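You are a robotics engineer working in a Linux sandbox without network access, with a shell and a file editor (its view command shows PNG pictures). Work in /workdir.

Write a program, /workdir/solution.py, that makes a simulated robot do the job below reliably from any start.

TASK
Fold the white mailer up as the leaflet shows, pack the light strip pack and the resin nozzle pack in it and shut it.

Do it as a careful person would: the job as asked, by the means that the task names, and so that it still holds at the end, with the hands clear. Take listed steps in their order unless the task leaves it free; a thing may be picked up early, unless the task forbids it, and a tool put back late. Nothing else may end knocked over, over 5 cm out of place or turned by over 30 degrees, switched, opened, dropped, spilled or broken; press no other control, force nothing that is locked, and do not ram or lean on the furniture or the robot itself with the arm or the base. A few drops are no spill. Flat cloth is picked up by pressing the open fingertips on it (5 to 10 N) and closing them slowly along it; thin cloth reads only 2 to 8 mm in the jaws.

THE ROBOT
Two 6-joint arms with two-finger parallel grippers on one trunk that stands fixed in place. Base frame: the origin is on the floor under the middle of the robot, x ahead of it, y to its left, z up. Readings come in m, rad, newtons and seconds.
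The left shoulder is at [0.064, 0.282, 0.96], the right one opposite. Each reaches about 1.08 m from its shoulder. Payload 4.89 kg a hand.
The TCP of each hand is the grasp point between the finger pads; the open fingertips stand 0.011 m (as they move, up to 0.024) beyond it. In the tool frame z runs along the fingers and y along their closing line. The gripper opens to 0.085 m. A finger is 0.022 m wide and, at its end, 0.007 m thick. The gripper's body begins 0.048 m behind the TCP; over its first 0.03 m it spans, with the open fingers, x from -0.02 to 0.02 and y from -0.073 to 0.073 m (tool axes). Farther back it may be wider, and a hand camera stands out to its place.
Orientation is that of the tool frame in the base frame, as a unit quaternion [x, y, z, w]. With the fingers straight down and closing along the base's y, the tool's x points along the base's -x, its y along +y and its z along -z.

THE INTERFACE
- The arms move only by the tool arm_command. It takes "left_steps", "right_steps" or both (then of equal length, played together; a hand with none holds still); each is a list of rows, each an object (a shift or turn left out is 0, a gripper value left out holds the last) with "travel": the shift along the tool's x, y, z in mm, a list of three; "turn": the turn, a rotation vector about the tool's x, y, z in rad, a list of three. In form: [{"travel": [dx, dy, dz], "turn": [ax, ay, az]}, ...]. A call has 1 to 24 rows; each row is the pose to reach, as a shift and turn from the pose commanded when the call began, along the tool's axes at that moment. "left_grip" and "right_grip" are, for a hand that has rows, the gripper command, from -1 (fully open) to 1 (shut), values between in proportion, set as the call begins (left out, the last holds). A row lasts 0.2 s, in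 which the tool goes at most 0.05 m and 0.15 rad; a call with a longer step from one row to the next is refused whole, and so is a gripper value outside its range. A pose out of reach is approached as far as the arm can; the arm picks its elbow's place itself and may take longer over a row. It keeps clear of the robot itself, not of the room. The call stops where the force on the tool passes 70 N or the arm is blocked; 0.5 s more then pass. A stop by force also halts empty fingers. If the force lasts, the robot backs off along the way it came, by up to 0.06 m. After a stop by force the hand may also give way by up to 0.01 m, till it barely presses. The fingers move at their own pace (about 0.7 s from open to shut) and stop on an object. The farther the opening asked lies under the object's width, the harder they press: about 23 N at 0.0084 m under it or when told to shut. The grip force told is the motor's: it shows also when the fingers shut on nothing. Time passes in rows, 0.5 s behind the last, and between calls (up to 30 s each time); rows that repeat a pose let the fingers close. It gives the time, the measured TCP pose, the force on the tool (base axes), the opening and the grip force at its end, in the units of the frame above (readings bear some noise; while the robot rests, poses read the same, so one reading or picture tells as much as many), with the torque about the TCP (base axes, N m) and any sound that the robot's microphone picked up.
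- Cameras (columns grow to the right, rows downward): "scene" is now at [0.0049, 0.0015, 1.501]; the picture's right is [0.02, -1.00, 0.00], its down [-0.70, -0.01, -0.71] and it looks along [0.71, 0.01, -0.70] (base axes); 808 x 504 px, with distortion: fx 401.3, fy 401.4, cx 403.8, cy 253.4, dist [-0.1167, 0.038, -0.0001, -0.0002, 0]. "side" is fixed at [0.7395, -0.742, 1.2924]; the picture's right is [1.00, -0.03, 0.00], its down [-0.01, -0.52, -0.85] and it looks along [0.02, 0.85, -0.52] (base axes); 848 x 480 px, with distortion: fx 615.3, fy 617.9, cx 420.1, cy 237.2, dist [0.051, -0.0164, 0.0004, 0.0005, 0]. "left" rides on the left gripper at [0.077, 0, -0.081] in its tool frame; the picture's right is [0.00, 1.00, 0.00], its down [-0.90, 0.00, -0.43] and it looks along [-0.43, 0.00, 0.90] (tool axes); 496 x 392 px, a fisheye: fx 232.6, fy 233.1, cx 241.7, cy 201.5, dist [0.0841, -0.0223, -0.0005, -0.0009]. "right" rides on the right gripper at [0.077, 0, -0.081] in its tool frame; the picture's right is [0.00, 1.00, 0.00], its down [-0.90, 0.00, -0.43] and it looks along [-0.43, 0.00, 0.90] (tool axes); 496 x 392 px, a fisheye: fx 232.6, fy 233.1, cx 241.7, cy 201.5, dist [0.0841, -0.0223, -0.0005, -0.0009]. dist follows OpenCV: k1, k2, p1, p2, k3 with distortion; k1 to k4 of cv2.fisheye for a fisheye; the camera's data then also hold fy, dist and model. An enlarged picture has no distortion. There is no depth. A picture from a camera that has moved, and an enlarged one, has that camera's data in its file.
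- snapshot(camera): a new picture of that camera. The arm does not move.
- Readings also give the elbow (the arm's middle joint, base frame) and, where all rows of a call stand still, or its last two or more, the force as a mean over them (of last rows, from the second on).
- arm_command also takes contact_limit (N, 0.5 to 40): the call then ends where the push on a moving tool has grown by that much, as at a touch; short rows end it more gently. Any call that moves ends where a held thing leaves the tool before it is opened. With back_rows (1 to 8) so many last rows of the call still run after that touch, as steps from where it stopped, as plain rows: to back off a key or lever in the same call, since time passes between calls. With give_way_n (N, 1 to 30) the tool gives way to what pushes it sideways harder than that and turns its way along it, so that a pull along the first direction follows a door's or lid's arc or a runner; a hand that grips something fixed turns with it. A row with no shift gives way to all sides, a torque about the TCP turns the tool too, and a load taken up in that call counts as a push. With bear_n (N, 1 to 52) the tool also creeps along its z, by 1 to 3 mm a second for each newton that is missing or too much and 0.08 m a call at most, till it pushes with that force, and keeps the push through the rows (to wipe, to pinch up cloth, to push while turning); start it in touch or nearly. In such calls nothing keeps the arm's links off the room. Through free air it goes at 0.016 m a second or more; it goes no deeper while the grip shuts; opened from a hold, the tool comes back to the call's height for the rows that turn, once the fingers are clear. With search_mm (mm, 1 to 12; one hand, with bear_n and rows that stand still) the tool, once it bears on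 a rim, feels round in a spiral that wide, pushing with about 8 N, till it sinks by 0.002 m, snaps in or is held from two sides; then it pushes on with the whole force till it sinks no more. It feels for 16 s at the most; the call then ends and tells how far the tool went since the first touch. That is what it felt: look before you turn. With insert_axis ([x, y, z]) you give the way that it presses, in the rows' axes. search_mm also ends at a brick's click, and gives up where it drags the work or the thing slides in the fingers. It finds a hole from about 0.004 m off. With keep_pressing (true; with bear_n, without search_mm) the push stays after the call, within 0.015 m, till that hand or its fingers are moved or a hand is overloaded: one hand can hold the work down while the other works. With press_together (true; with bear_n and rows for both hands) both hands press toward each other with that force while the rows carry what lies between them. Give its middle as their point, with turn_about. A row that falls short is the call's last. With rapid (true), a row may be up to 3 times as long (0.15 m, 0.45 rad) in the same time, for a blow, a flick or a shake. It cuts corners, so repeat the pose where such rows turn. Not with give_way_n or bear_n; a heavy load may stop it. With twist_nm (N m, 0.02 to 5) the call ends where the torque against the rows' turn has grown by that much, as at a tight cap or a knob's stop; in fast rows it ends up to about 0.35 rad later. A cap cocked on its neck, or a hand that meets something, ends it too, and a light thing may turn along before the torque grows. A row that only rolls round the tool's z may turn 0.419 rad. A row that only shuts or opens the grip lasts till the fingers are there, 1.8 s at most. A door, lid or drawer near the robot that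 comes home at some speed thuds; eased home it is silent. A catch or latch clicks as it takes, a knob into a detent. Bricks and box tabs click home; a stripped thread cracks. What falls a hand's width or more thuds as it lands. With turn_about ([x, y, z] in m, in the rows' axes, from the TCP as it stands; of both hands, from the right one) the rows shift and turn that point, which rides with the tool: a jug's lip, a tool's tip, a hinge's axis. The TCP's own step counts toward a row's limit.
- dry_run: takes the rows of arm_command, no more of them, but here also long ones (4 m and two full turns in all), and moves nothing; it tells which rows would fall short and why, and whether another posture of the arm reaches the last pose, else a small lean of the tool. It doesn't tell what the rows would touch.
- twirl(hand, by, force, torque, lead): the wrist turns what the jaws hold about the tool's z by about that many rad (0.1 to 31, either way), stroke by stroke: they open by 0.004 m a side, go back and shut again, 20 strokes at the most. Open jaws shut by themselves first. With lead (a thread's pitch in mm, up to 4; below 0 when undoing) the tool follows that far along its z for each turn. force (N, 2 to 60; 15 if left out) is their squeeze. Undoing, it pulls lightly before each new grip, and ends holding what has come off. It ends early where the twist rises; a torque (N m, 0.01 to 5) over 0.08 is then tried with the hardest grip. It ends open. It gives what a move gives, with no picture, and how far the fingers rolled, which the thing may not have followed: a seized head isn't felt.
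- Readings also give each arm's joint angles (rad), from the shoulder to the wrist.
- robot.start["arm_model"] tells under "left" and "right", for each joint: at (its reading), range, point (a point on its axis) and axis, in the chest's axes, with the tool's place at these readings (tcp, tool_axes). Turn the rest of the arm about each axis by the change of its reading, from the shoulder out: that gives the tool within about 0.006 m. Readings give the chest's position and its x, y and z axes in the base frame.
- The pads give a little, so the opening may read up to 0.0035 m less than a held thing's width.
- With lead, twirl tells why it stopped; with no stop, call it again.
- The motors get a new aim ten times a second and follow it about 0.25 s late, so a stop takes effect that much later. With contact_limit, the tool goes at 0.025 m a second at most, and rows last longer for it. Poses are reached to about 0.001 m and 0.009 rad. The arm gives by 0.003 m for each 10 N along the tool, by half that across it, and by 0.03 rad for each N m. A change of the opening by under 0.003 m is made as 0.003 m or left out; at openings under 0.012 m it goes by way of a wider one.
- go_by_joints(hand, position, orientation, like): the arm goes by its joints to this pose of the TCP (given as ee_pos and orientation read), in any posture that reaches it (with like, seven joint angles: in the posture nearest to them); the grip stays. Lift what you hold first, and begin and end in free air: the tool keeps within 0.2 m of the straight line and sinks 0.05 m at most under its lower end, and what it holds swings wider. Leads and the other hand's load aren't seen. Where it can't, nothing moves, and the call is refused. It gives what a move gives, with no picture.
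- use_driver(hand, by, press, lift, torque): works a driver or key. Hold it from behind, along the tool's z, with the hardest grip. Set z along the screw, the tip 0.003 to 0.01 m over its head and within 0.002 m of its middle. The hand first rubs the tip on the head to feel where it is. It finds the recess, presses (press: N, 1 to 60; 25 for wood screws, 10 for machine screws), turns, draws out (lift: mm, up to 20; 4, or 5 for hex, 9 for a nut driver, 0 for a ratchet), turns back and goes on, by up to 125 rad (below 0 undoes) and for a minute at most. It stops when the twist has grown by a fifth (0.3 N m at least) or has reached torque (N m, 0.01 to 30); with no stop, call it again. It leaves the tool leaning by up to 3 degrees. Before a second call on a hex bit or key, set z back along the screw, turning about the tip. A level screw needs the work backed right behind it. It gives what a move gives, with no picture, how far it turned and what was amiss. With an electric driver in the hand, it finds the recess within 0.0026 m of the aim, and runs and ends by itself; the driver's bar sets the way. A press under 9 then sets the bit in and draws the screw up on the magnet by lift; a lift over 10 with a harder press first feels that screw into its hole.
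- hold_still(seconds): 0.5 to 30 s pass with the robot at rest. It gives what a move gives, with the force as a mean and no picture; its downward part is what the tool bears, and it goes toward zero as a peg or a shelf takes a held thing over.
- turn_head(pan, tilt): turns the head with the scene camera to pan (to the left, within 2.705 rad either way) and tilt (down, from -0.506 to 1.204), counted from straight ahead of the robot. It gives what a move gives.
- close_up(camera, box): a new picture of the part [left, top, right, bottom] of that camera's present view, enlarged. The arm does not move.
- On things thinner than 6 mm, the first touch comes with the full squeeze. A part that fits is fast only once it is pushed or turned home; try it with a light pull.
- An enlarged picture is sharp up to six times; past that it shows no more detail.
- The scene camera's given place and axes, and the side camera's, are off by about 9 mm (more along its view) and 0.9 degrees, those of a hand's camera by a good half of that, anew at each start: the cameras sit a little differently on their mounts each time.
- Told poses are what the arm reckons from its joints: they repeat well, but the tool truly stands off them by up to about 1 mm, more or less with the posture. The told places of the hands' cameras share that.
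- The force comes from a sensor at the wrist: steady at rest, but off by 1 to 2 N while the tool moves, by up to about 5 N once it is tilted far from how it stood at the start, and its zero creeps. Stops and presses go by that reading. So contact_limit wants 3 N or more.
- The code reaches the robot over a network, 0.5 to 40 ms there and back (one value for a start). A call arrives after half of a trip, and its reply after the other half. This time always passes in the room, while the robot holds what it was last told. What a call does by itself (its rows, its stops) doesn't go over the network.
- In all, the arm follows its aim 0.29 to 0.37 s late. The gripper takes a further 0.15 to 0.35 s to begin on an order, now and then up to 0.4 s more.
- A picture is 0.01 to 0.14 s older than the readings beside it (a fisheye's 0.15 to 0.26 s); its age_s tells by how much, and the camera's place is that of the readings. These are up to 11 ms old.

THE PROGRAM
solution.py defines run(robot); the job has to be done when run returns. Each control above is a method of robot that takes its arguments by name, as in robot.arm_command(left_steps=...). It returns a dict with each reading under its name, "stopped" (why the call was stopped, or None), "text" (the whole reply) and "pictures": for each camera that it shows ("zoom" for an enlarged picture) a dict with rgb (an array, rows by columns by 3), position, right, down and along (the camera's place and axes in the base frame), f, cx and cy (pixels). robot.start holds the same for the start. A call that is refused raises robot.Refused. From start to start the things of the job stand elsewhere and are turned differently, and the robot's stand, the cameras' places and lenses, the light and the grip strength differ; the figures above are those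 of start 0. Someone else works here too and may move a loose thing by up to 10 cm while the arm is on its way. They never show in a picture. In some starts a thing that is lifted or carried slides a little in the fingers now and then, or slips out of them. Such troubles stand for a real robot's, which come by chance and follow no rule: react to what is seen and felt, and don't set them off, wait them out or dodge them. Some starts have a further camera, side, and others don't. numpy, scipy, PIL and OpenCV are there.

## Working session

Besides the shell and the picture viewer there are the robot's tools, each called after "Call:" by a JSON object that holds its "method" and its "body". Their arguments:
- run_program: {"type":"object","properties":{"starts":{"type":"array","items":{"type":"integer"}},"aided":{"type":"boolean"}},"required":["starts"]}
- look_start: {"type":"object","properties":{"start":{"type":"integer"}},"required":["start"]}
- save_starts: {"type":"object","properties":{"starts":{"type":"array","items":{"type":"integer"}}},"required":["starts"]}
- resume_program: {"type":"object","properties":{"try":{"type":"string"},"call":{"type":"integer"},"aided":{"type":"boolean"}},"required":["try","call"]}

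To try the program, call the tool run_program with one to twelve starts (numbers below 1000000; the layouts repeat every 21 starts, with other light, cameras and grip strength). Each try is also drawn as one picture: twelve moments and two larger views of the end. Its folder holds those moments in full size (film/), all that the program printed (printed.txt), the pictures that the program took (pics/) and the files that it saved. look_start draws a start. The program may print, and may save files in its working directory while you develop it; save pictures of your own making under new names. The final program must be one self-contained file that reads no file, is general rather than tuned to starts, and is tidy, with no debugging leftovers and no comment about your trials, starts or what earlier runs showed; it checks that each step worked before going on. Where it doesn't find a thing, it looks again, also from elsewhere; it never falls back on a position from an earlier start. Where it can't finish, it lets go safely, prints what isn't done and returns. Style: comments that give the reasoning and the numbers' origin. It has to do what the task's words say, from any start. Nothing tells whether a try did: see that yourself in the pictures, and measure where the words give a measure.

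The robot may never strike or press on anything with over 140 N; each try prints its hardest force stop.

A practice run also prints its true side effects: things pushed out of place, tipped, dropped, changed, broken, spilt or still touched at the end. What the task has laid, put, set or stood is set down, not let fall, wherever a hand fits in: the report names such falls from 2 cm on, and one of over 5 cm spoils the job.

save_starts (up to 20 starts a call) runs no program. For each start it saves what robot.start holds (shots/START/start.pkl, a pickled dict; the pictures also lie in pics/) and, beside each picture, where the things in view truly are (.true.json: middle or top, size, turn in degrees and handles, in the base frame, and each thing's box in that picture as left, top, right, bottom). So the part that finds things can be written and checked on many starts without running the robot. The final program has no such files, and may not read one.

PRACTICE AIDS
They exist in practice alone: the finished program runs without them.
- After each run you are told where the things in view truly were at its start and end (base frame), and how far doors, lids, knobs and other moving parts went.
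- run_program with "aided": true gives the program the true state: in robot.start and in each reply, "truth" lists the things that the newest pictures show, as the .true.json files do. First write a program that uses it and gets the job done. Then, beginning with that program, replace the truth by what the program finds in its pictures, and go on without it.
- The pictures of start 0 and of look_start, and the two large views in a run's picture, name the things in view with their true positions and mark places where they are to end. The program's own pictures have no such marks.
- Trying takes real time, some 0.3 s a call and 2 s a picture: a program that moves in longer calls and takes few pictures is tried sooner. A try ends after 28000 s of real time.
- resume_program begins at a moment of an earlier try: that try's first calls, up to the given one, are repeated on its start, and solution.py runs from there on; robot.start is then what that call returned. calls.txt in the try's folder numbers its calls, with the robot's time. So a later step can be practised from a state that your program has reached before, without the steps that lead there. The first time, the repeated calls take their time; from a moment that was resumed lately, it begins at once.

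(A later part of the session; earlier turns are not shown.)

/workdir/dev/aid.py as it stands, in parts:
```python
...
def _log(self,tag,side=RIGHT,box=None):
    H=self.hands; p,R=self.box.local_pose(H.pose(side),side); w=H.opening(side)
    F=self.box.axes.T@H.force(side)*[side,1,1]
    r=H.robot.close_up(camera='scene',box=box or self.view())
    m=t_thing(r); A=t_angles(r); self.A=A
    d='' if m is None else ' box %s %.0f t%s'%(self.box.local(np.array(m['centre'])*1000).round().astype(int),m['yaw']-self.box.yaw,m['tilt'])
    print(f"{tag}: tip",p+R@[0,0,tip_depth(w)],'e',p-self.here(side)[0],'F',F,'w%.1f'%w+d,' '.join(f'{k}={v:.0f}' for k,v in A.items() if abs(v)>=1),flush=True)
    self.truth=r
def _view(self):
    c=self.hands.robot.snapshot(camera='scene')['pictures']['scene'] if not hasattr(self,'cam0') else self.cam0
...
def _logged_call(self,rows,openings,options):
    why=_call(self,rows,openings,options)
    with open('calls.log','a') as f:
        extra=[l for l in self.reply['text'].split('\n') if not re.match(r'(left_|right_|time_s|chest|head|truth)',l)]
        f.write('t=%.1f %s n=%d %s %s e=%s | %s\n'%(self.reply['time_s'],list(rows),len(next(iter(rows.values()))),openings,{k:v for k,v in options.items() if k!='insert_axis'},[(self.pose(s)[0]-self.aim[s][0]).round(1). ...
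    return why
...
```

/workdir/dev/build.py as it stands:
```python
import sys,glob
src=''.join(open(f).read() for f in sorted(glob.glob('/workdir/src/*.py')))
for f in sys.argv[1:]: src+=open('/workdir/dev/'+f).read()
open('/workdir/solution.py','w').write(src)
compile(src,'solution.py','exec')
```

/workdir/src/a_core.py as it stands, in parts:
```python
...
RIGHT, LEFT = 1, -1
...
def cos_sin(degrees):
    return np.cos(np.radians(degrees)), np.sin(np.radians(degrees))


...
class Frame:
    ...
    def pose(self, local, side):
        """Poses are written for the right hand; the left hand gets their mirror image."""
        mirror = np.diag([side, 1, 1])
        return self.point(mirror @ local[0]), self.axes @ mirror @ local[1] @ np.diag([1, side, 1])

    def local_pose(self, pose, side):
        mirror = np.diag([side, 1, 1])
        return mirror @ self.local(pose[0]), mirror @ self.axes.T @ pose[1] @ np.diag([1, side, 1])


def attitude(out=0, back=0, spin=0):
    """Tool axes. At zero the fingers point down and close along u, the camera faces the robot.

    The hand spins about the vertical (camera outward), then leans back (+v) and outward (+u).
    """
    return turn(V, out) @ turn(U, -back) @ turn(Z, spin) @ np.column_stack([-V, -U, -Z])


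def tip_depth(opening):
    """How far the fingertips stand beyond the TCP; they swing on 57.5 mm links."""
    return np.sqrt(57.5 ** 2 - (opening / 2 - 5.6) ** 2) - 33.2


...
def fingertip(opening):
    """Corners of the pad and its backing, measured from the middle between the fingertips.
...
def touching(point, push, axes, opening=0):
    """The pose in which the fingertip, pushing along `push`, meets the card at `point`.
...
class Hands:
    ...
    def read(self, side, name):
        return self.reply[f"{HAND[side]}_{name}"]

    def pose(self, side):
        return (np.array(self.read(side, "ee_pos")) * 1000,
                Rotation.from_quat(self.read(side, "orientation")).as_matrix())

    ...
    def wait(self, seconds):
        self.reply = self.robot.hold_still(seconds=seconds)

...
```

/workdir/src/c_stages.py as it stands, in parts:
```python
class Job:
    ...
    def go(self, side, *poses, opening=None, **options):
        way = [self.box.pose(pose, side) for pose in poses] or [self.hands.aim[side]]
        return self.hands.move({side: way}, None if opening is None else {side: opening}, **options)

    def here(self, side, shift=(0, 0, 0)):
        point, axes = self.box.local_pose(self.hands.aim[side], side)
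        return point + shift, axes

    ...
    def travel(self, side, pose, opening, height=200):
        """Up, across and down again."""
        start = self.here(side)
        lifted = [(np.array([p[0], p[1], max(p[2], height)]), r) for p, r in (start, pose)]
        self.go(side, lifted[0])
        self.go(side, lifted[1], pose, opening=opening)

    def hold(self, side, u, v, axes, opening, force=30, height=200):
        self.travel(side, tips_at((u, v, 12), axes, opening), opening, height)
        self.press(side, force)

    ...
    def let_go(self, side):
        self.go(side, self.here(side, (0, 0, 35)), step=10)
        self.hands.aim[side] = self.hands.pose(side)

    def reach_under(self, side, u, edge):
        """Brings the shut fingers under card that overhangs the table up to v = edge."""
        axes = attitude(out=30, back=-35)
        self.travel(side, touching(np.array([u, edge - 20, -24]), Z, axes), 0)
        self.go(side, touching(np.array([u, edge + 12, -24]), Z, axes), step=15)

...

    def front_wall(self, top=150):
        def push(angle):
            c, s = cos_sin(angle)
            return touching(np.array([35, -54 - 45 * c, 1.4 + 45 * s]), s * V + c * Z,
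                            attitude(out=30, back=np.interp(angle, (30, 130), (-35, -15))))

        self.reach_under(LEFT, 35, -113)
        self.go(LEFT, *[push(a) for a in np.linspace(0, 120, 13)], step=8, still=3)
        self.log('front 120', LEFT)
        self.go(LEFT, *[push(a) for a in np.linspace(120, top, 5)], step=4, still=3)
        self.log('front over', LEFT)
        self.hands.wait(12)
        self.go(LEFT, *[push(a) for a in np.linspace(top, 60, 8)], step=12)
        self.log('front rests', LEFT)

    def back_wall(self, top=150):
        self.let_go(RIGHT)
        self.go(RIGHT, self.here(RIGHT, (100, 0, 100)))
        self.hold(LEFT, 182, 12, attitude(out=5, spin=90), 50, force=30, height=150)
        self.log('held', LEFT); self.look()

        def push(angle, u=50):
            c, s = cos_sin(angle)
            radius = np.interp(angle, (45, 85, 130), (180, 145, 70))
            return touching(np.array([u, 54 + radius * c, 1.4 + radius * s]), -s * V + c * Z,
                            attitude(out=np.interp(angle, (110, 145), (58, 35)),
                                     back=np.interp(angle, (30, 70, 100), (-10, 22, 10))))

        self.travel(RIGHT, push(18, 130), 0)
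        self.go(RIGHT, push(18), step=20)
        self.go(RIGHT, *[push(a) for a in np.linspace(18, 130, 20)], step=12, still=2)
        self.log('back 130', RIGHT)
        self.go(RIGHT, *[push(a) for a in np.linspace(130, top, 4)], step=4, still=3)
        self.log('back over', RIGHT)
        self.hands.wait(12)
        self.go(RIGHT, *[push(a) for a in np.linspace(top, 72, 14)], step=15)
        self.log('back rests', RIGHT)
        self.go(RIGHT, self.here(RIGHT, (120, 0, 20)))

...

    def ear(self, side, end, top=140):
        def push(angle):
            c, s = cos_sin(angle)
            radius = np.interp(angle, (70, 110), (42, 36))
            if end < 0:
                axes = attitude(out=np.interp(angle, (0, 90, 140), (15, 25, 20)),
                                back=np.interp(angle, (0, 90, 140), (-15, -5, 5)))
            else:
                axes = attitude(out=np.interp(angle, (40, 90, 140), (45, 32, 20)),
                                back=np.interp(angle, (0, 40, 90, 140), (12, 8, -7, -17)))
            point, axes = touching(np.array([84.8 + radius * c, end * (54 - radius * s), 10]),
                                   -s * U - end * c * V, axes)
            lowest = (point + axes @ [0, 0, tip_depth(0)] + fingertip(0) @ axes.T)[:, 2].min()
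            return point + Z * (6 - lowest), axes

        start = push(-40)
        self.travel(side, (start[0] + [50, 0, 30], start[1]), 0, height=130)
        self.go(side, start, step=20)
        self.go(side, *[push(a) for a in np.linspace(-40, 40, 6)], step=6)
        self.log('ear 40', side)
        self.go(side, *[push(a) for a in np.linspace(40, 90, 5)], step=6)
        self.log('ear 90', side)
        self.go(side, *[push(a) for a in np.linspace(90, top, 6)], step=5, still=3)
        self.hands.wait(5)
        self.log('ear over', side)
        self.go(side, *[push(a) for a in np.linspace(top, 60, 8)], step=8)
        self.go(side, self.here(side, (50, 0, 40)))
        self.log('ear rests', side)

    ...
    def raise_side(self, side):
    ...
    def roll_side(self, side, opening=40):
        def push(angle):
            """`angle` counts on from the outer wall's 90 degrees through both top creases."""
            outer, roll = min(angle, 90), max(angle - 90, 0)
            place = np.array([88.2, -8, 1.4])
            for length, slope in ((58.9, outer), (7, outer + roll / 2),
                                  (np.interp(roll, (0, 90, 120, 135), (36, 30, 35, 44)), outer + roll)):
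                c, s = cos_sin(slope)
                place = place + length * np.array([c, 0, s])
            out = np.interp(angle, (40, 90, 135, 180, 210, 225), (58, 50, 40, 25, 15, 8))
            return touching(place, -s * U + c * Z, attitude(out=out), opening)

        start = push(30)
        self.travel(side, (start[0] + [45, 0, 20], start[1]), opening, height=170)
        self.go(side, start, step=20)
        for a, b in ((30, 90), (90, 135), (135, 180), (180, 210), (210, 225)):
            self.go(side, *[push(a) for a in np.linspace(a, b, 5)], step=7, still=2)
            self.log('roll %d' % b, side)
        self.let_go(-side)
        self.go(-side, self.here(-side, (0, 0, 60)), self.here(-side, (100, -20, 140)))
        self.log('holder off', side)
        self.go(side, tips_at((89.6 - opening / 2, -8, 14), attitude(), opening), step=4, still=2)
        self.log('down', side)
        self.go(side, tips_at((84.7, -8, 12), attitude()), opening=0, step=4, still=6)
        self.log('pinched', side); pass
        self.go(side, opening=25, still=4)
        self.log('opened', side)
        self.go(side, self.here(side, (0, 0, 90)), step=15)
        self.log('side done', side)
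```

Call:
{"method": "resume_program", "body": {"try": "022_start18", "call": 183, "aided": true}}

```text
start 18: the program ran to its end; ended at 342 s after 13 calls; force stops 0; side effects: mailer right inner is still touched; picture: runs/023_start18/film.png
truly, at the start (base frame, m): white mailer middle [0.736, -0.046, 0.731], turned -88.0 degrees; light strip pack middle [0.85, -0.219, 0.738], turned 156.0 degrees; white mailer inside top [0.74, -0.046, 0.733], turned -88.0 degrees; resin nozzle pack middle [0.882, -0.322, 0.738], turned 66.0 degrees; white mailer left front ear middle [0.649, 0.059, 0.731], turned to -0.0 degrees (shut 90.0, open 0.0); white mailer left wall top middle [0.73, 0.105, 0.731], turned to 0.0 degrees (shut 90.0, open 0.0); white mailer left inner wall middle [0.728, 0.137, 0.731], turned to 0.0 degrees (shut 90.0, open 0.0); white mailer left outer wall middle [0.731, 0.072, 0.731], turned to -0.0 degrees (shut 90.0, open 0.0); white mailer front wall middle [0.652, -0.049, 0.731], turned to 0.0 degrees (shut 90.0, open 0.0); white mailer right inner wall middle [0.743, -0.229, 0.731], turned to 0.0 degrees (shut 90.0, open 0.0); white mailer right wall top middle [0.742, -0.197, 0.731], turned to 0.0 degrees (shut 90.0, open 0.0); white mailer left back ear middle [0.813, 0.066, 0.731], turned to 0.0 degrees (shut 90.0, open 0.0); white mailer right front ear middle [0.658, -0.158, 0.731], turned to -0.0 degrees (shut 90.0, open 0.0); white mailer right outer wall middle [0.74, -0.164, 0.731], turned to -0.0 degrees (shut 90.0, open 0.0); white mailer back wall middle [0.819, -0.043, 0.731], turned to -0.0 degrees (shut 90.0, open 0.0); white mailer right back ear middle [0.822, -0.151, 0.731], turned to 0.0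 degrees (shut 90.0, open 0.0)
truly, at the end (base frame, m): white mailer middle [0.617, -0.039, 0.731], turned -88.0 degrees; light strip pack middle [0.85, -0.219, 0.738], turned 156.0 degrees; white mailer inside top [0.621, -0.038, 0.733], turned -88.0 degrees; resin nozzle pack middle [0.882, -0.322, 0.738], turned 66.0 degrees; white mailer right inner wall middle [0.62, -0.109, 0.769], turned to 95.9 degrees (shut 90.0, open 0.0); white mailer right outer wall middle [0.621, -0.128, 0.761], turned to 88.1 degrees (shut 90.0, open 0.0); white mailer right wall top middle [0.621, -0.126, 0.793], turned to 56.3 degrees (shut 90.0, open 0.0); white mailer right front ear middle [0.586, -0.125, 0.763], turned to 89.1 degrees (shut 90.0, open 0.0); white mailer right back ear middle [0.655, -0.122, 0.763], turned to 89.1 degrees (shut 90.0, open 0.0); white mailer front wall middle [0.559, -0.041, 0.76], turned to 81.6 degrees (shut 90.0, open 0.0); white mailer back wall middle [0.675, -0.036, 0.761], turned to 81.6 degrees (shut 90.0, open 0.0); white mailer right lid wing middle [0.691, -0.134, 0.842], turned to 0.0 degrees (shut 90.0, open 0.0); white mailer lid middle [0.686, -0.036, 0.842], turned to 0.9 degrees (shut 90.0, open 0.0); white mailer left lid wing middle [0.682, 0.063, 0.842], turned to 0.1 degrees (shut 90.0, open 0.0); white mailer left front ear middle [0.579, 0.048, 0.763], turned to 81.2 degrees (shut 90.0, open 0.0); white mailer left back ear middle [0.648, 0.052, 0.763], turned to 78.9 degrees (shut 90.0, open 0.0)
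truly, parts that move: white mailer left front ear turns from 90 (shut) to 0 (open) degrees: -0 at the start, -0 to 81.3 on the way, 81.2 at the end; white mailer left wall top turns from 90 (shut) to 0 (open) degrees: 0 at the start, -0.2 to 0 on the way, -0.2 at the end; white mailer left inner wall turns from 90 (shut) to 0 (open) degrees: 0 at the start, 0 to 0.2 on the way, 0.2 at the end; white mailer left outer wall turns from 90 (shut) to 0 (open) degrees: -0 at the start, -0 to -0 on the way, 0 at the end; white mailer front wall turns from 90 (shut) to 0 (open) degrees: 0 at the start, 0 to 81.8 on the way, 81.6 at the end; white mailer right inner wall turns from 90 (shut) to 0 (open) degrees: 0 at the start, 0 to 113.2 on the way, 95.9 at the end; white mailer right wall top turns from 90 (shut) to 0 (open) degrees: 0 at the start, -0.1 to 69.7 on the way, 56.3 at the end; white mailer left back ear turns from 90 (shut) to 0 (open) degrees: 0 at the start, 0 to 79.1 on the way, 78.9 at the end
start: tip [85.4 -6.9 12. ] e [0. 0. 0.] F [ 0.1 -1.4  4.8] w9.2 box [0 0 2] 0 t0 Rin=112 Rout=90 Rtop=67 Rfe=90 Rbe=90 front=81 back=80 lid=1 Lfe=81 Lbe=79
down: tip [85.3 -6.8 12. ] e [-0.1  0.1  3. ] F [ 0.3 -1.3  8.3] w9.2 box [0 0 1] 0 t0 Rin=113 Rout=90 Rtop=67 Rfe=90 Rbe=90 front=81 back=81 lid=1 Lfe=81 Lbe=79
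down: tip [85.3 -6.7 12. ] e [-0.1  0.3  6. ] F [ 0.9 -3.4 15.3] w9.2 box [0 0 2] 0 t0 Rin=113 Rout=90 Rtop=67 Rfe=90 Rbe=90 front=82 back=82 lid=1 Lfe=81 Lbe=79
down: tip [85.2 -6.6 11.9] e [-0.2  0.3  8.9] F [ 1.7 -5.5 22.2] w9.2 box [0 0 1] 0 t0 Rin=113 Rout=90 Rtop=67 Rfe=90 Rbe=90 front=82 back=82 lid=1 Lfe=81 Lbe=79
down: tip [85.3 -6.5 11.8] e [-0.2  0.4 11.8] F [ 2.4 -7.5 29.2] w9.2 box [0 1 1] 0 t0 Rin=113 Rout=90 Rtop=67 Rfe=90 Rbe=90 front=82 back=82 lid=1 Lfe=81 Lbe=79
open: tip [85.5 -5.4 13.7] e [ 0.1  1.5 11.9] F [-1.1  0.2  0.9] w40.0 box [10  1  1] 0 t0 Rin=96 Rout=88 Rtop=56 Rfe=89 Rbe=89 front=82 back=82 Lfe=81 Lbe=79
```

```bash
cd /workdir; sed 's/[a-z]* joints allow[^]]*]//' runs/023_start18/calls.log | cut -c1-250
```

```text
t=333.8 [1] n=6 {} {} e=[[0.1, 0.1, 3.0]] | 
t=335.7 [1] n=6 {} {} e=[[0.3, 0.1, 6.0]] | 
t=337.7 [1] n=6 {} {} e=[[0.3, 0.2, 8.9]] | 
t=339.6 [1] n=6 {} {} e=[[0.4, 0.2, 11.8]] | 
t=342.4 [1] n=6 {1: 40} {} e=[[1.5, 0.0, 11.9]] | 
```

```bash
cd /workdir && python3 - <<'E'
s=open('src/c_stages.py').read()
a=s.index("    def front_wall(self"); b=s.index("        def push(angle, u=50):")
s=s[:a]+'''    def front_push(self, angle):
        c, s = cos_sin(angle)
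        return touching(np.array([35, -54 - 45 * c, 1.4 + 45 * s]), s * V + c * Z,
                        attitude(out=30, back=np.interp(angle, (30, 130), (-35, -15))))

    def crease_front(self):
        self.reach_under(LEFT, 35, -113)
        self.go(LEFT, *map(self.front_push, np.linspace(0, 90, 10)), step=8, still=3)
        self.go(LEFT, *map(self.front_push, np.linspace(90, 25, 6)), step=12)
        self.go(LEFT, self.here(LEFT, (0, -35, 0)))
        self.log('front creased', LEFT)
        self.let_go(RIGHT)
        self.go(RIGHT, self.here(RIGHT, (100, 0, 100)))
        self.hold(LEFT, 182, 12, attitude(out=5, spin=90), 50, force=30, height=150)

    def overbend(self, push, end, top):
        """Bends a wall on from 130 degrees until the fingertip, as measured, holds it at `top`."""
        asked = 130
        for _ in range(4):
            point, axes = self.box.local_pose(self.hands.pose(RIGHT), RIGHT)
            corners = point + axes @ [0, 0, tip_depth(0)] + fingertip(0) @ axes.T
            outward, up = end * corners[:, 1] - 54, corners[:, 2] - 1.4
            reached = np.degrees(np.arctan2(up, outward) + 1.4 / np.hypot(up, outward)).max()
            if reached > top - 0.7:
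                break
            way = np.linspace(asked, asked + (top - reached) * 1.2, 4)
            self.go(RIGHT, *map(push, way[1:]), step=3, still=3)
            asked = way[-1]
        self.log('over %.1f %.1f' % (asked, reached), RIGHT)
        self.hands.wait(12)
        self.go(RIGHT, *map(push, np.linspace(asked, 74, 14)), step=15)
        self.log('rests', RIGHT)

    def front_wall(self, top=154):
        start = self.front_push(25)
        self.travel(RIGHT, (start[0] - 35 * V, start[1]), 0, height=130)
        self.go(RIGHT, *map(self.front_push, np.linspace(25, 130, 12)), step=8, still=2)
        self.overbend(self.front_push, -1, top)
        self.go(RIGHT, self.here(RIGHT, (20, -20, 80)))

    def back_wall(self, top=154):
'''+s[b:]
a=s.index("        self.log('back 130', RIGHT)"); b=s.index("        self.go(RIGHT, self.here(RIGHT, (120, 0, 20)))")
s=s[:a]+"        self.overbend(push, 1, top)\n"+s[b:]
s=s.replace("def ear(self, side, end, top=140)","def ear(self, side, end, top=150)").replace("start = push(-40)","start = push(-48)").replace("np.linspace(-40, 40, 6)","np.linspace(-48, 40, 6)")
s=s.replace("        self.log('ear 40', side)\n","").replace("        self.log('ear 90', side)\n","")
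s=s.replace("self.go(side, opening=25, still=4)","self.go(side, opening=36, still=4)")
s=s.replace("        self.go(side, self.here(side, (0, 0, 90)), step=15)\n        self.log('side done', side)\n","")
open('src/c_stages.py','w').write(s)
E
cat > dev/m5.py <<'E'

def run(robot):
    j=Job(robot); j.look()
    j.crease_front(); j.look()
    j.back_wall(); j.look()
    j.front_wall(); j.look()
    j.ear(RIGHT,1); j.ear(RIGHT,-1)
    j.let_go(LEFT); j.go(LEFT,j.here(LEFT,(30,0,100)))
    j.hold(RIGHT, 182, 12, attitude(out=5, spin=90), 50, force=25, height=130); j.look()
    j.ear(LEFT,1); j.ear(LEFT,-1)
    j.let_go(RIGHT); j.go(RIGHT,j.here(RIGHT,(30,0,100)))
    side=RIGHT
    j.hold(-side,50,-8,attitude(out=12,spin=90),20,force=20,height=150); j.look()
    j.raise_side(side); j.look()
    j.roll_side(side); j.look()
E
python3 - <<'E'
s=open('/workdir/dev/aid.py').read()
a=s.index("    print(f\"{tag}"); b=s.index("    self.truth=r\ndef _view")
s=s[:a]+'''    old=getattr(self,'seen',{}); ch=' '.join(f'{k}={v:.0f}' for k,v in A.items() if abs(v-old.get(k,0))>=0.8)
    self.seen={**old,**{k:v for k,v in A.items() if abs(v-old.get(k,0))>=0.8}}
    print(f"{tag}: t={H.reply['time_s']:.0f}",(p+R@[0,0,tip_depth(w)]).round().astype(int),'F',F.round().astype(int),'w%.0f'%w+d,ch,flush=True)
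'''+s[b:]
s=s.replace("    with open('calls.log','a') as f:","    if 'ound' in self.reply['text'] or 'click' in self.reply['text']: print('   ',[l for l in self.reply['text'].split('\\n') if 'ound' in l or 'click' in l])\n    with open('calls.log','a') as f:")
open('/workdir/dev/aid.py','w').write(s)
E
python3 dev/build.py aid.py m5.py
```

```text
(no output)
```

Call:
{"method": "resume_program", "body": {"try": "020_start18", "call": 44, "aided": true}}

```text
start 18: the program crashed; ended at 180 s after 45 calls; force stops 1, the hardest at 70 N; side effects: mailer left inner is still touched; picture: runs/024_start18/film.png
truly, at the start (base frame, m): white mailer middle [0.736, -0.046, 0.731], turned -88.0 degrees; light strip pack middle [0.85, -0.219, 0.738], turned 156.0 degrees; white mailer inside top [0.74, -0.046, 0.733], turned -88.0 degrees; resin nozzle pack middle [0.882, -0.322, 0.738], turned 66.0 degrees; white mailer left front ear middle [0.649, 0.059, 0.731], turned to -0.0 degrees (shut 90.0, open 0.0); white mailer left wall top middle [0.73, 0.105, 0.731], turned to 0.0 degrees (shut 90.0, open 0.0); white mailer left inner wall middle [0.728, 0.137, 0.731], turned to 0.0 degrees (shut 90.0, open 0.0); white mailer left outer wall middle [0.731, 0.072, 0.731], turned to -0.0 degrees (shut 90.0, open 0.0); white mailer front wall middle [0.652, -0.049, 0.731], turned to 0.0 degrees (shut 90.0, open 0.0); white mailer right inner wall middle [0.743, -0.229, 0.731], turned to 0.0 degrees (shut 90.0, open 0.0); white mailer right wall top middle [0.742, -0.197, 0.731], turned to 0.0 degrees (shut 90.0, open 0.0); white mailer left back ear middle [0.813, 0.066, 0.731], turned to 0.0 degrees (shut 90.0, open 0.0); white mailer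 right front ear middle [0.658, -0.158, 0.731], turned to -0.0 degrees (shut 90.0, open 0.0); white mailer right outer wall middle [0.74, -0.164, 0.731], turned to -0.0 degrees (shut 90.0, open 0.0); white mailer back wall middle [0.819, -0.043, 0.731], turned to -0.0 degrees (shut 90.0, open 0.0); white mailer right back ear middle [0.822, -0.151, 0.731], turned to 0.0 degrees (shut 90.0, open 0.0)
truly, at the end (base frame, m): white mailer middle [0.615, -0.028, 0.732], turned -90.0 degrees; light strip pack middle [0.85, -0.219, 0.738], turned 156.0 degrees; white mailer inside top [0.619, -0.028, 0.733], turned -90.0 degrees; resin nozzle pack middle [0.882, -0.322, 0.738], turned 66.0 degrees; white mailer left inner wall middle [0.613, 0.155, 0.731], turned to 0.2 degrees (shut 90.0, open 0.0); white mailer right back ear middle [0.672, -0.136, 0.76], turned to 3.0 degrees (shut 90.0, open 0.0); white mailer left wall top middle [0.613, 0.123, 0.732], turned to -0.1 degrees (shut 90.0, open 0.0); white mailer left outer wall middle [0.614, 0.09, 0.732], turned to -0.1 degrees (shut 90.0, open 0.0); white mailer right wall top middle [0.616, -0.179, 0.732], turned to 0.3 degrees (shut 90.0, open 0.0); white mailer right outer wall middle [0.616, -0.146, 0.732], turned to 0.7 degrees (shut 90.0, open 0.0); white mailer right lid wing middle [0.681, -0.126, 0.843], turned to -1.3 degrees (shut 90.0, open 0.0); white mailer left back ear middle [0.681, 0.079, 0.758], turned to -22.7 degrees (shut 90.0, open 0.0); white mailer right inner wall middle [0.616, -0.211, 0.733], turned to 0.3 degrees (shut 90.0, open 0.0); white mailer left front ear middle [0.553, 0.08, 0.759], turned to -0.7 degrees (shut 90.0, open 0.0); white mailer left lid wing middle [0.679, 0.071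, 0.843], turned to 0.2 degrees (shut 90.0, open 0.0); white mailer back wall middle [0.673, -0.028, 0.761], turned to 82.0 degrees (shut 90.0, open 0.0)
truly, parts that move: white mailer left front ear turns from 90 (shut) to 0 (open) degrees: -0 at the start, -0.7 to -0 on the way, -0.7 at the end; white mailer left wall top turns from 90 (shut) to 0 (open) degrees: 0 at the start, -0.2 to 0 on the way, -0.1 at the end; white mailer left inner wall turns from 90 (shut) to 0 (open) degrees: 0 at the start, 0 to 0.3 on the way, 0.2 at the end; white mailer left outer wall turns from 90 (shut) to 0 (open) degrees: -0 at the start, -0.1 to 1.5 on the way, -0.1 at the end; white mailer front wall turns from 90 (shut) to 0 (open) degrees: 0 at the start, 0 to 131.2 on the way, 77.7 at the end; white mailer right inner wall turns from 90 (shut) to 0 (open) degrees: 0 at the start, 0 to 0.3 on the way, 0.3 at the end; white mailer right wall top turns from 90 (shut) to 0 (open) degrees: 0 at the start, 0 to 0.3 on the way, 0.3 at the end; white mailer left back ear turns from 90 (shut) to 0 (open) degrees: 0 at the start, -48 to 0.1 on the way, -22.7 at the end
front creased: t=86 [  39 -132    3] F [-1  0  1] w0 box [0 1 1] 0 t0 back=31 front=45
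over 159.4 153.8: t=121 [45  2 36] F [ 0  8 17] w0 box [ 0 -1  1] 0 t0 Rbe=-24 back=148 Lbe=-24 lid=18
rests: t=138 [ 48 109 144] F [ 0 -2  4] w0 box [ 0 -1  2] 0 t0 Lbe=-25 lid=6 Rbe=-25 back=93
over 158.7 157.2: t=153 [ 30 -18  23] F [ 1 -5  6] w0 box [-2 24  1] 6 t0 front=131 back=91
rests: t=169 [ 34 -77  38] F [ 1 -2 -1] w0 box [-2 24  2] 6 t0 front=78
Traceback (most recent call last):
  File "solution.py", line 428, in run
    j.ear(RIGHT,1); j.ear(RIGHT,-1)
    ~~~~~^^^^^^^^^
  File "solution.py", line 330, in ear
    self.go(side, *[push(a) for a in np.linspace(40, 90, 5)], step=6)
    ~~~~~~~^^^^^^^^^^^^^^^^^^^^^^^^^^^^^^^^^^^^^^^^^^^^^^^^^^^^^^^^^^
  File "solution.py", line 195, in go
    return self.hands.move({side: way}, None if opening is None else {side: opening}, **options)
           ~~~~~~~~~~~~~~~^^^^^^^^^^^^^^^^^^^^^^^^^^^^^^^^^^^^^^^^^^^^^^^^^^^^^^^^^^^^^^^^^^^^^^
  File "solution.py", line 178, in move
    raise Trouble(f"a hand was stopped ({why})")
<run_path>.Trouble: a hand was stopped (stopped in row 3 (left hand): the force on the tool passed its limit at 70 N (the readings are from after the stop); the commanded pose is now the measured one)
```

```bash
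cd /workdir; ls; ls dev src runs; cat src/a_core.py
```

```text
dev
pics
runs
shots
solution.py
src
start0
dev:
aid.py
build.py
camlib.py
chk.py
e1.py
e2.py
e3.py
e4.py
e5.py
e6.py
e7.py
fake.py
fk.py
geo.py
m1.py
m2.py
m3.py
m4.py
m5.py
m6.py
m7.py
sheet.py
xlib.py

runs:
001_start0
003_start18
004_start0
005_start0
006_start18
007_start18
008_start18
009_start18
010_start18
011_start18
012_start18
013_start18
014_start18
015_start18
016_start18
017_start18
018_start18
019_start18
020_start18
021_start18
022_start18
023_start18
024_start18

src:
a_core.py
c_stages.py
import re

import cv2
import numpy as np
from scipy.spatial.transform import Rotation

U, V, Z = np.eye(3)
RIGHT, LEFT = 1, -1
HAND = {RIGHT: "right", LEFT: "left"}


class Trouble(Exception):
    """A step did not work and cannot be put right."""


def unit(v):
    return np.asarray(v, float) / np.linalg.norm(v)


def turn(axis, degrees):
    return Rotation.from_rotvec(unit(axis) * np.radians(degrees)).as_matrix()


def rotvec(matrix):
    return Rotation.from_matrix(matrix).as_rotvec()


def cos_sin(degrees):
    return np.cos(np.radians(degrees)), np.sin(np.radians(degrees))


def between(a, b, t):
    """The pose a fraction t of the way from pose a to pose b."""
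    swing = Rotation.from_rotvec(rotvec(a[1].T @ b[1]) * t).as_matrix()
    return a[0] + (b[0] - a[0]) * t, a[1] @ swing


class Frame:
    """A frame lying on the table: origin in base mm, yaw of its u axis in degrees."""

    def __init__(self, origin, yaw):
        self.origin = np.array(origin, float)
        self.yaw = yaw
        self.axes = turn(Z, yaw)

    def point(self, local):
        return self.origin + np.asarray(local, float) @ self.axes.T

    def local(self, point):
        return (np.asarray(point, float) - self.origin) @ self.axes

    def pose(self, local, side):
        """Poses are written for the right hand; the left hand gets their mirror image."""
        mirror = np.diag([side, 1, 1])
        return self.point(mirror @ local[0]), self.axes @ mirror @ local[1] @ np.diag([1, side, 1])

    def local_pose(self, pose, side):
        mirror = np.diag([side, 1, 1])
        return mirror @ self.local(pose[0]), mirror @ self.axes.T @ pose[1] @ np.diag([1, side, 1])


def attitude(out=0, back=0, spin=0):
    """Tool axes. At zero the fingers point down and close along u, the camera faces the robot.

    The hand spins about the vertical (camera outward), then leans back (+v) and outward (+u).
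    """
    return turn(V, out) @ turn(U, -back) @ turn(Z, spin) @ np.column_stack([-V, -U, -Z])


def tip_depth(opening):
    """How far the fingertips stand beyond the TCP; they swing on 57.5 mm links."""
    return np.sqrt(57.5 ** 2 - (opening / 2 - 5.6) ** 2) - 33.2


def tips_at(point, axes, opening=0, across=0):
    """The pose that puts the fingertips' middle (or a point `across` from it) at `point`."""
    return np.asarray(point, float) - axes @ [0, across, tip_depth(opening)], axes


def fingertip(opening):
    """Corners of the pad and its backing, measured from the middle between the fingertips.

    Shut, both fingers count as one; open, only the inboard finger does the work.
    """
    half = np.array([(i * x, opening / 2 + y, z) for i in (1, -1)
                     for x, y, z in ((11, 0, 0), (11, 6.5, 0), (7.5, 10, -6), (7.5, 12.5, -10))])
    return half if opening else np.vstack([half, half * [1, -1, 1]])


def touching(point, push, axes, opening=0):
    """The pose in which the fingertip, pushing along `push`, meets the card at `point`.

    `point` lies in the card's mid-plane. The leading corners are averaged softly, so that
    the pose does not jump where one corner takes over from another.
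    """
    corners = fingertip(opening) @ axes.T
    lead = corners @ push
    weights = np.exp((lead - lead.max()) / 2)
    contact = weights @ corners / weights.sum()
    return tips_at(point - contact - push * (lead.max() - contact @ push + CARD / 2), axes, opening)


class Hands:
    """Moves both hands through poses given in the base frame (mm)."""

    def __init__(self, robot):
        self.robot = robot
        self.reply = robot.start
        self.aim = {side: self.pose(side) for side in HAND}

    def read(self, side, name):
        return self.reply[f"{HAND[side]}_{name}"]

    def pose(self, side):
        return (np.array(self.read(side, "ee_pos")) * 1000,
                Rotation.from_quat(self.read(side, "orientation")).as_matrix())

    def opening(self, side):
        return self.read(side, "grip_width") * 1000

    def force(self, side):
        return np.array(self.reply.get(f"{HAND[side]}_mean force", self.read(side, "ft_force")))

    def wait(self, seconds):
        self.reply = self.robot.hold_still(seconds=seconds)

    def call(self, rows, openings, options):
        """One arm_command. Returns why it stopped, or None."""
        arguments = dict(options)
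        for side, poses in rows.items():
            origin, axes = self.aim[side]
            arguments[f"{HAND[side]}_steps"] = [
                {"travel": (axes.T @ (p - origin)).tolist(), "turn": rotvec(axes.T @ r).tolist()}
                for p, r in poses]
            if side in openings:
                arguments[f"{HAND[side]}_grip"] = float(np.clip(1 - openings[side] / 42.5, -1, 1))
        self.reply = self.robot.arm_command(**arguments)
        why = self.reply["stopped"] or ("out of reach" if "out of reach" in self.reply["text"] else None)
        for side, poses in rows.items():
            if why and "row's line" in why:
                row = int(re.search(r"row (\d+)", why).group(1))
                a, b = ([self.aim[side]] + poses)[row - 1:row + 1]
                way = b[0] - a[0]
                along = (self.pose(side)[0] - a[0]) @ way / max(way @ way, 1e-9)
                self.aim[side] = a[0] + along * way, between(a, b, np.clip(along, 0, 1))[1]
            elif why:
                self.aim[side] = self.pose(side)
            elif "bear_n" in options:
                self.aim[side] = np.r_[poses[-1][0][:2], self.pose(side)[0][2]], poses[-1][1]
            else:
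                self.aim[side] = poses[-1]
        return why

    def move(self, ways, openings=None, step=40, still=0, **options):
        """Runs the hands through their waypoints together. True if a contact_limit ended it."""
        rows = {side: [] for side in ways}
        last = {side: self.aim[side] for side in ways}
        for i in range(max(map(len, ways.values()))):
            goal = {side: way[min(i, len(way) - 1)] for side, way in ways.items()}
            count = 1 + int(max(max(np.linalg.norm(goal[side][0] - last[side][0]) / step,
                                    np.linalg.norm(rotvec(last[side][1].T @ goal[side][1])) / 0.13)
                                for side in ways))
            for side in ways:
                rows[side] += [between(last[side], goal[side], (k + 1) / count) for k in range(count)]
            last = goal
        rows = {side: poses + poses[-1:] * still for side, poses in rows.items()}
        while any(rows.values()):
            why = self.call({side: poses[:24] for side, poses in rows.items()}, openings or {}, options)
            done = 24
            if why and "as much as was asked" in why:
                return True
            if why and "left the tool" in why:
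                # Letting go of card that was only pressed on is reported in this way, too.
                done = int(re.search(r"row (\d+)", why).group(1))
                rest = {side: poses[done - 1:] for side, poses in rows.items()}
                return self.move(rest, openings, step + 1, **options)
            if why:
                raise Trouble(f"a hand was stopped ({why})")
            rows = {side: poses[done:] for side, poses in rows.items()}
        return False


CARD = 2.8
```

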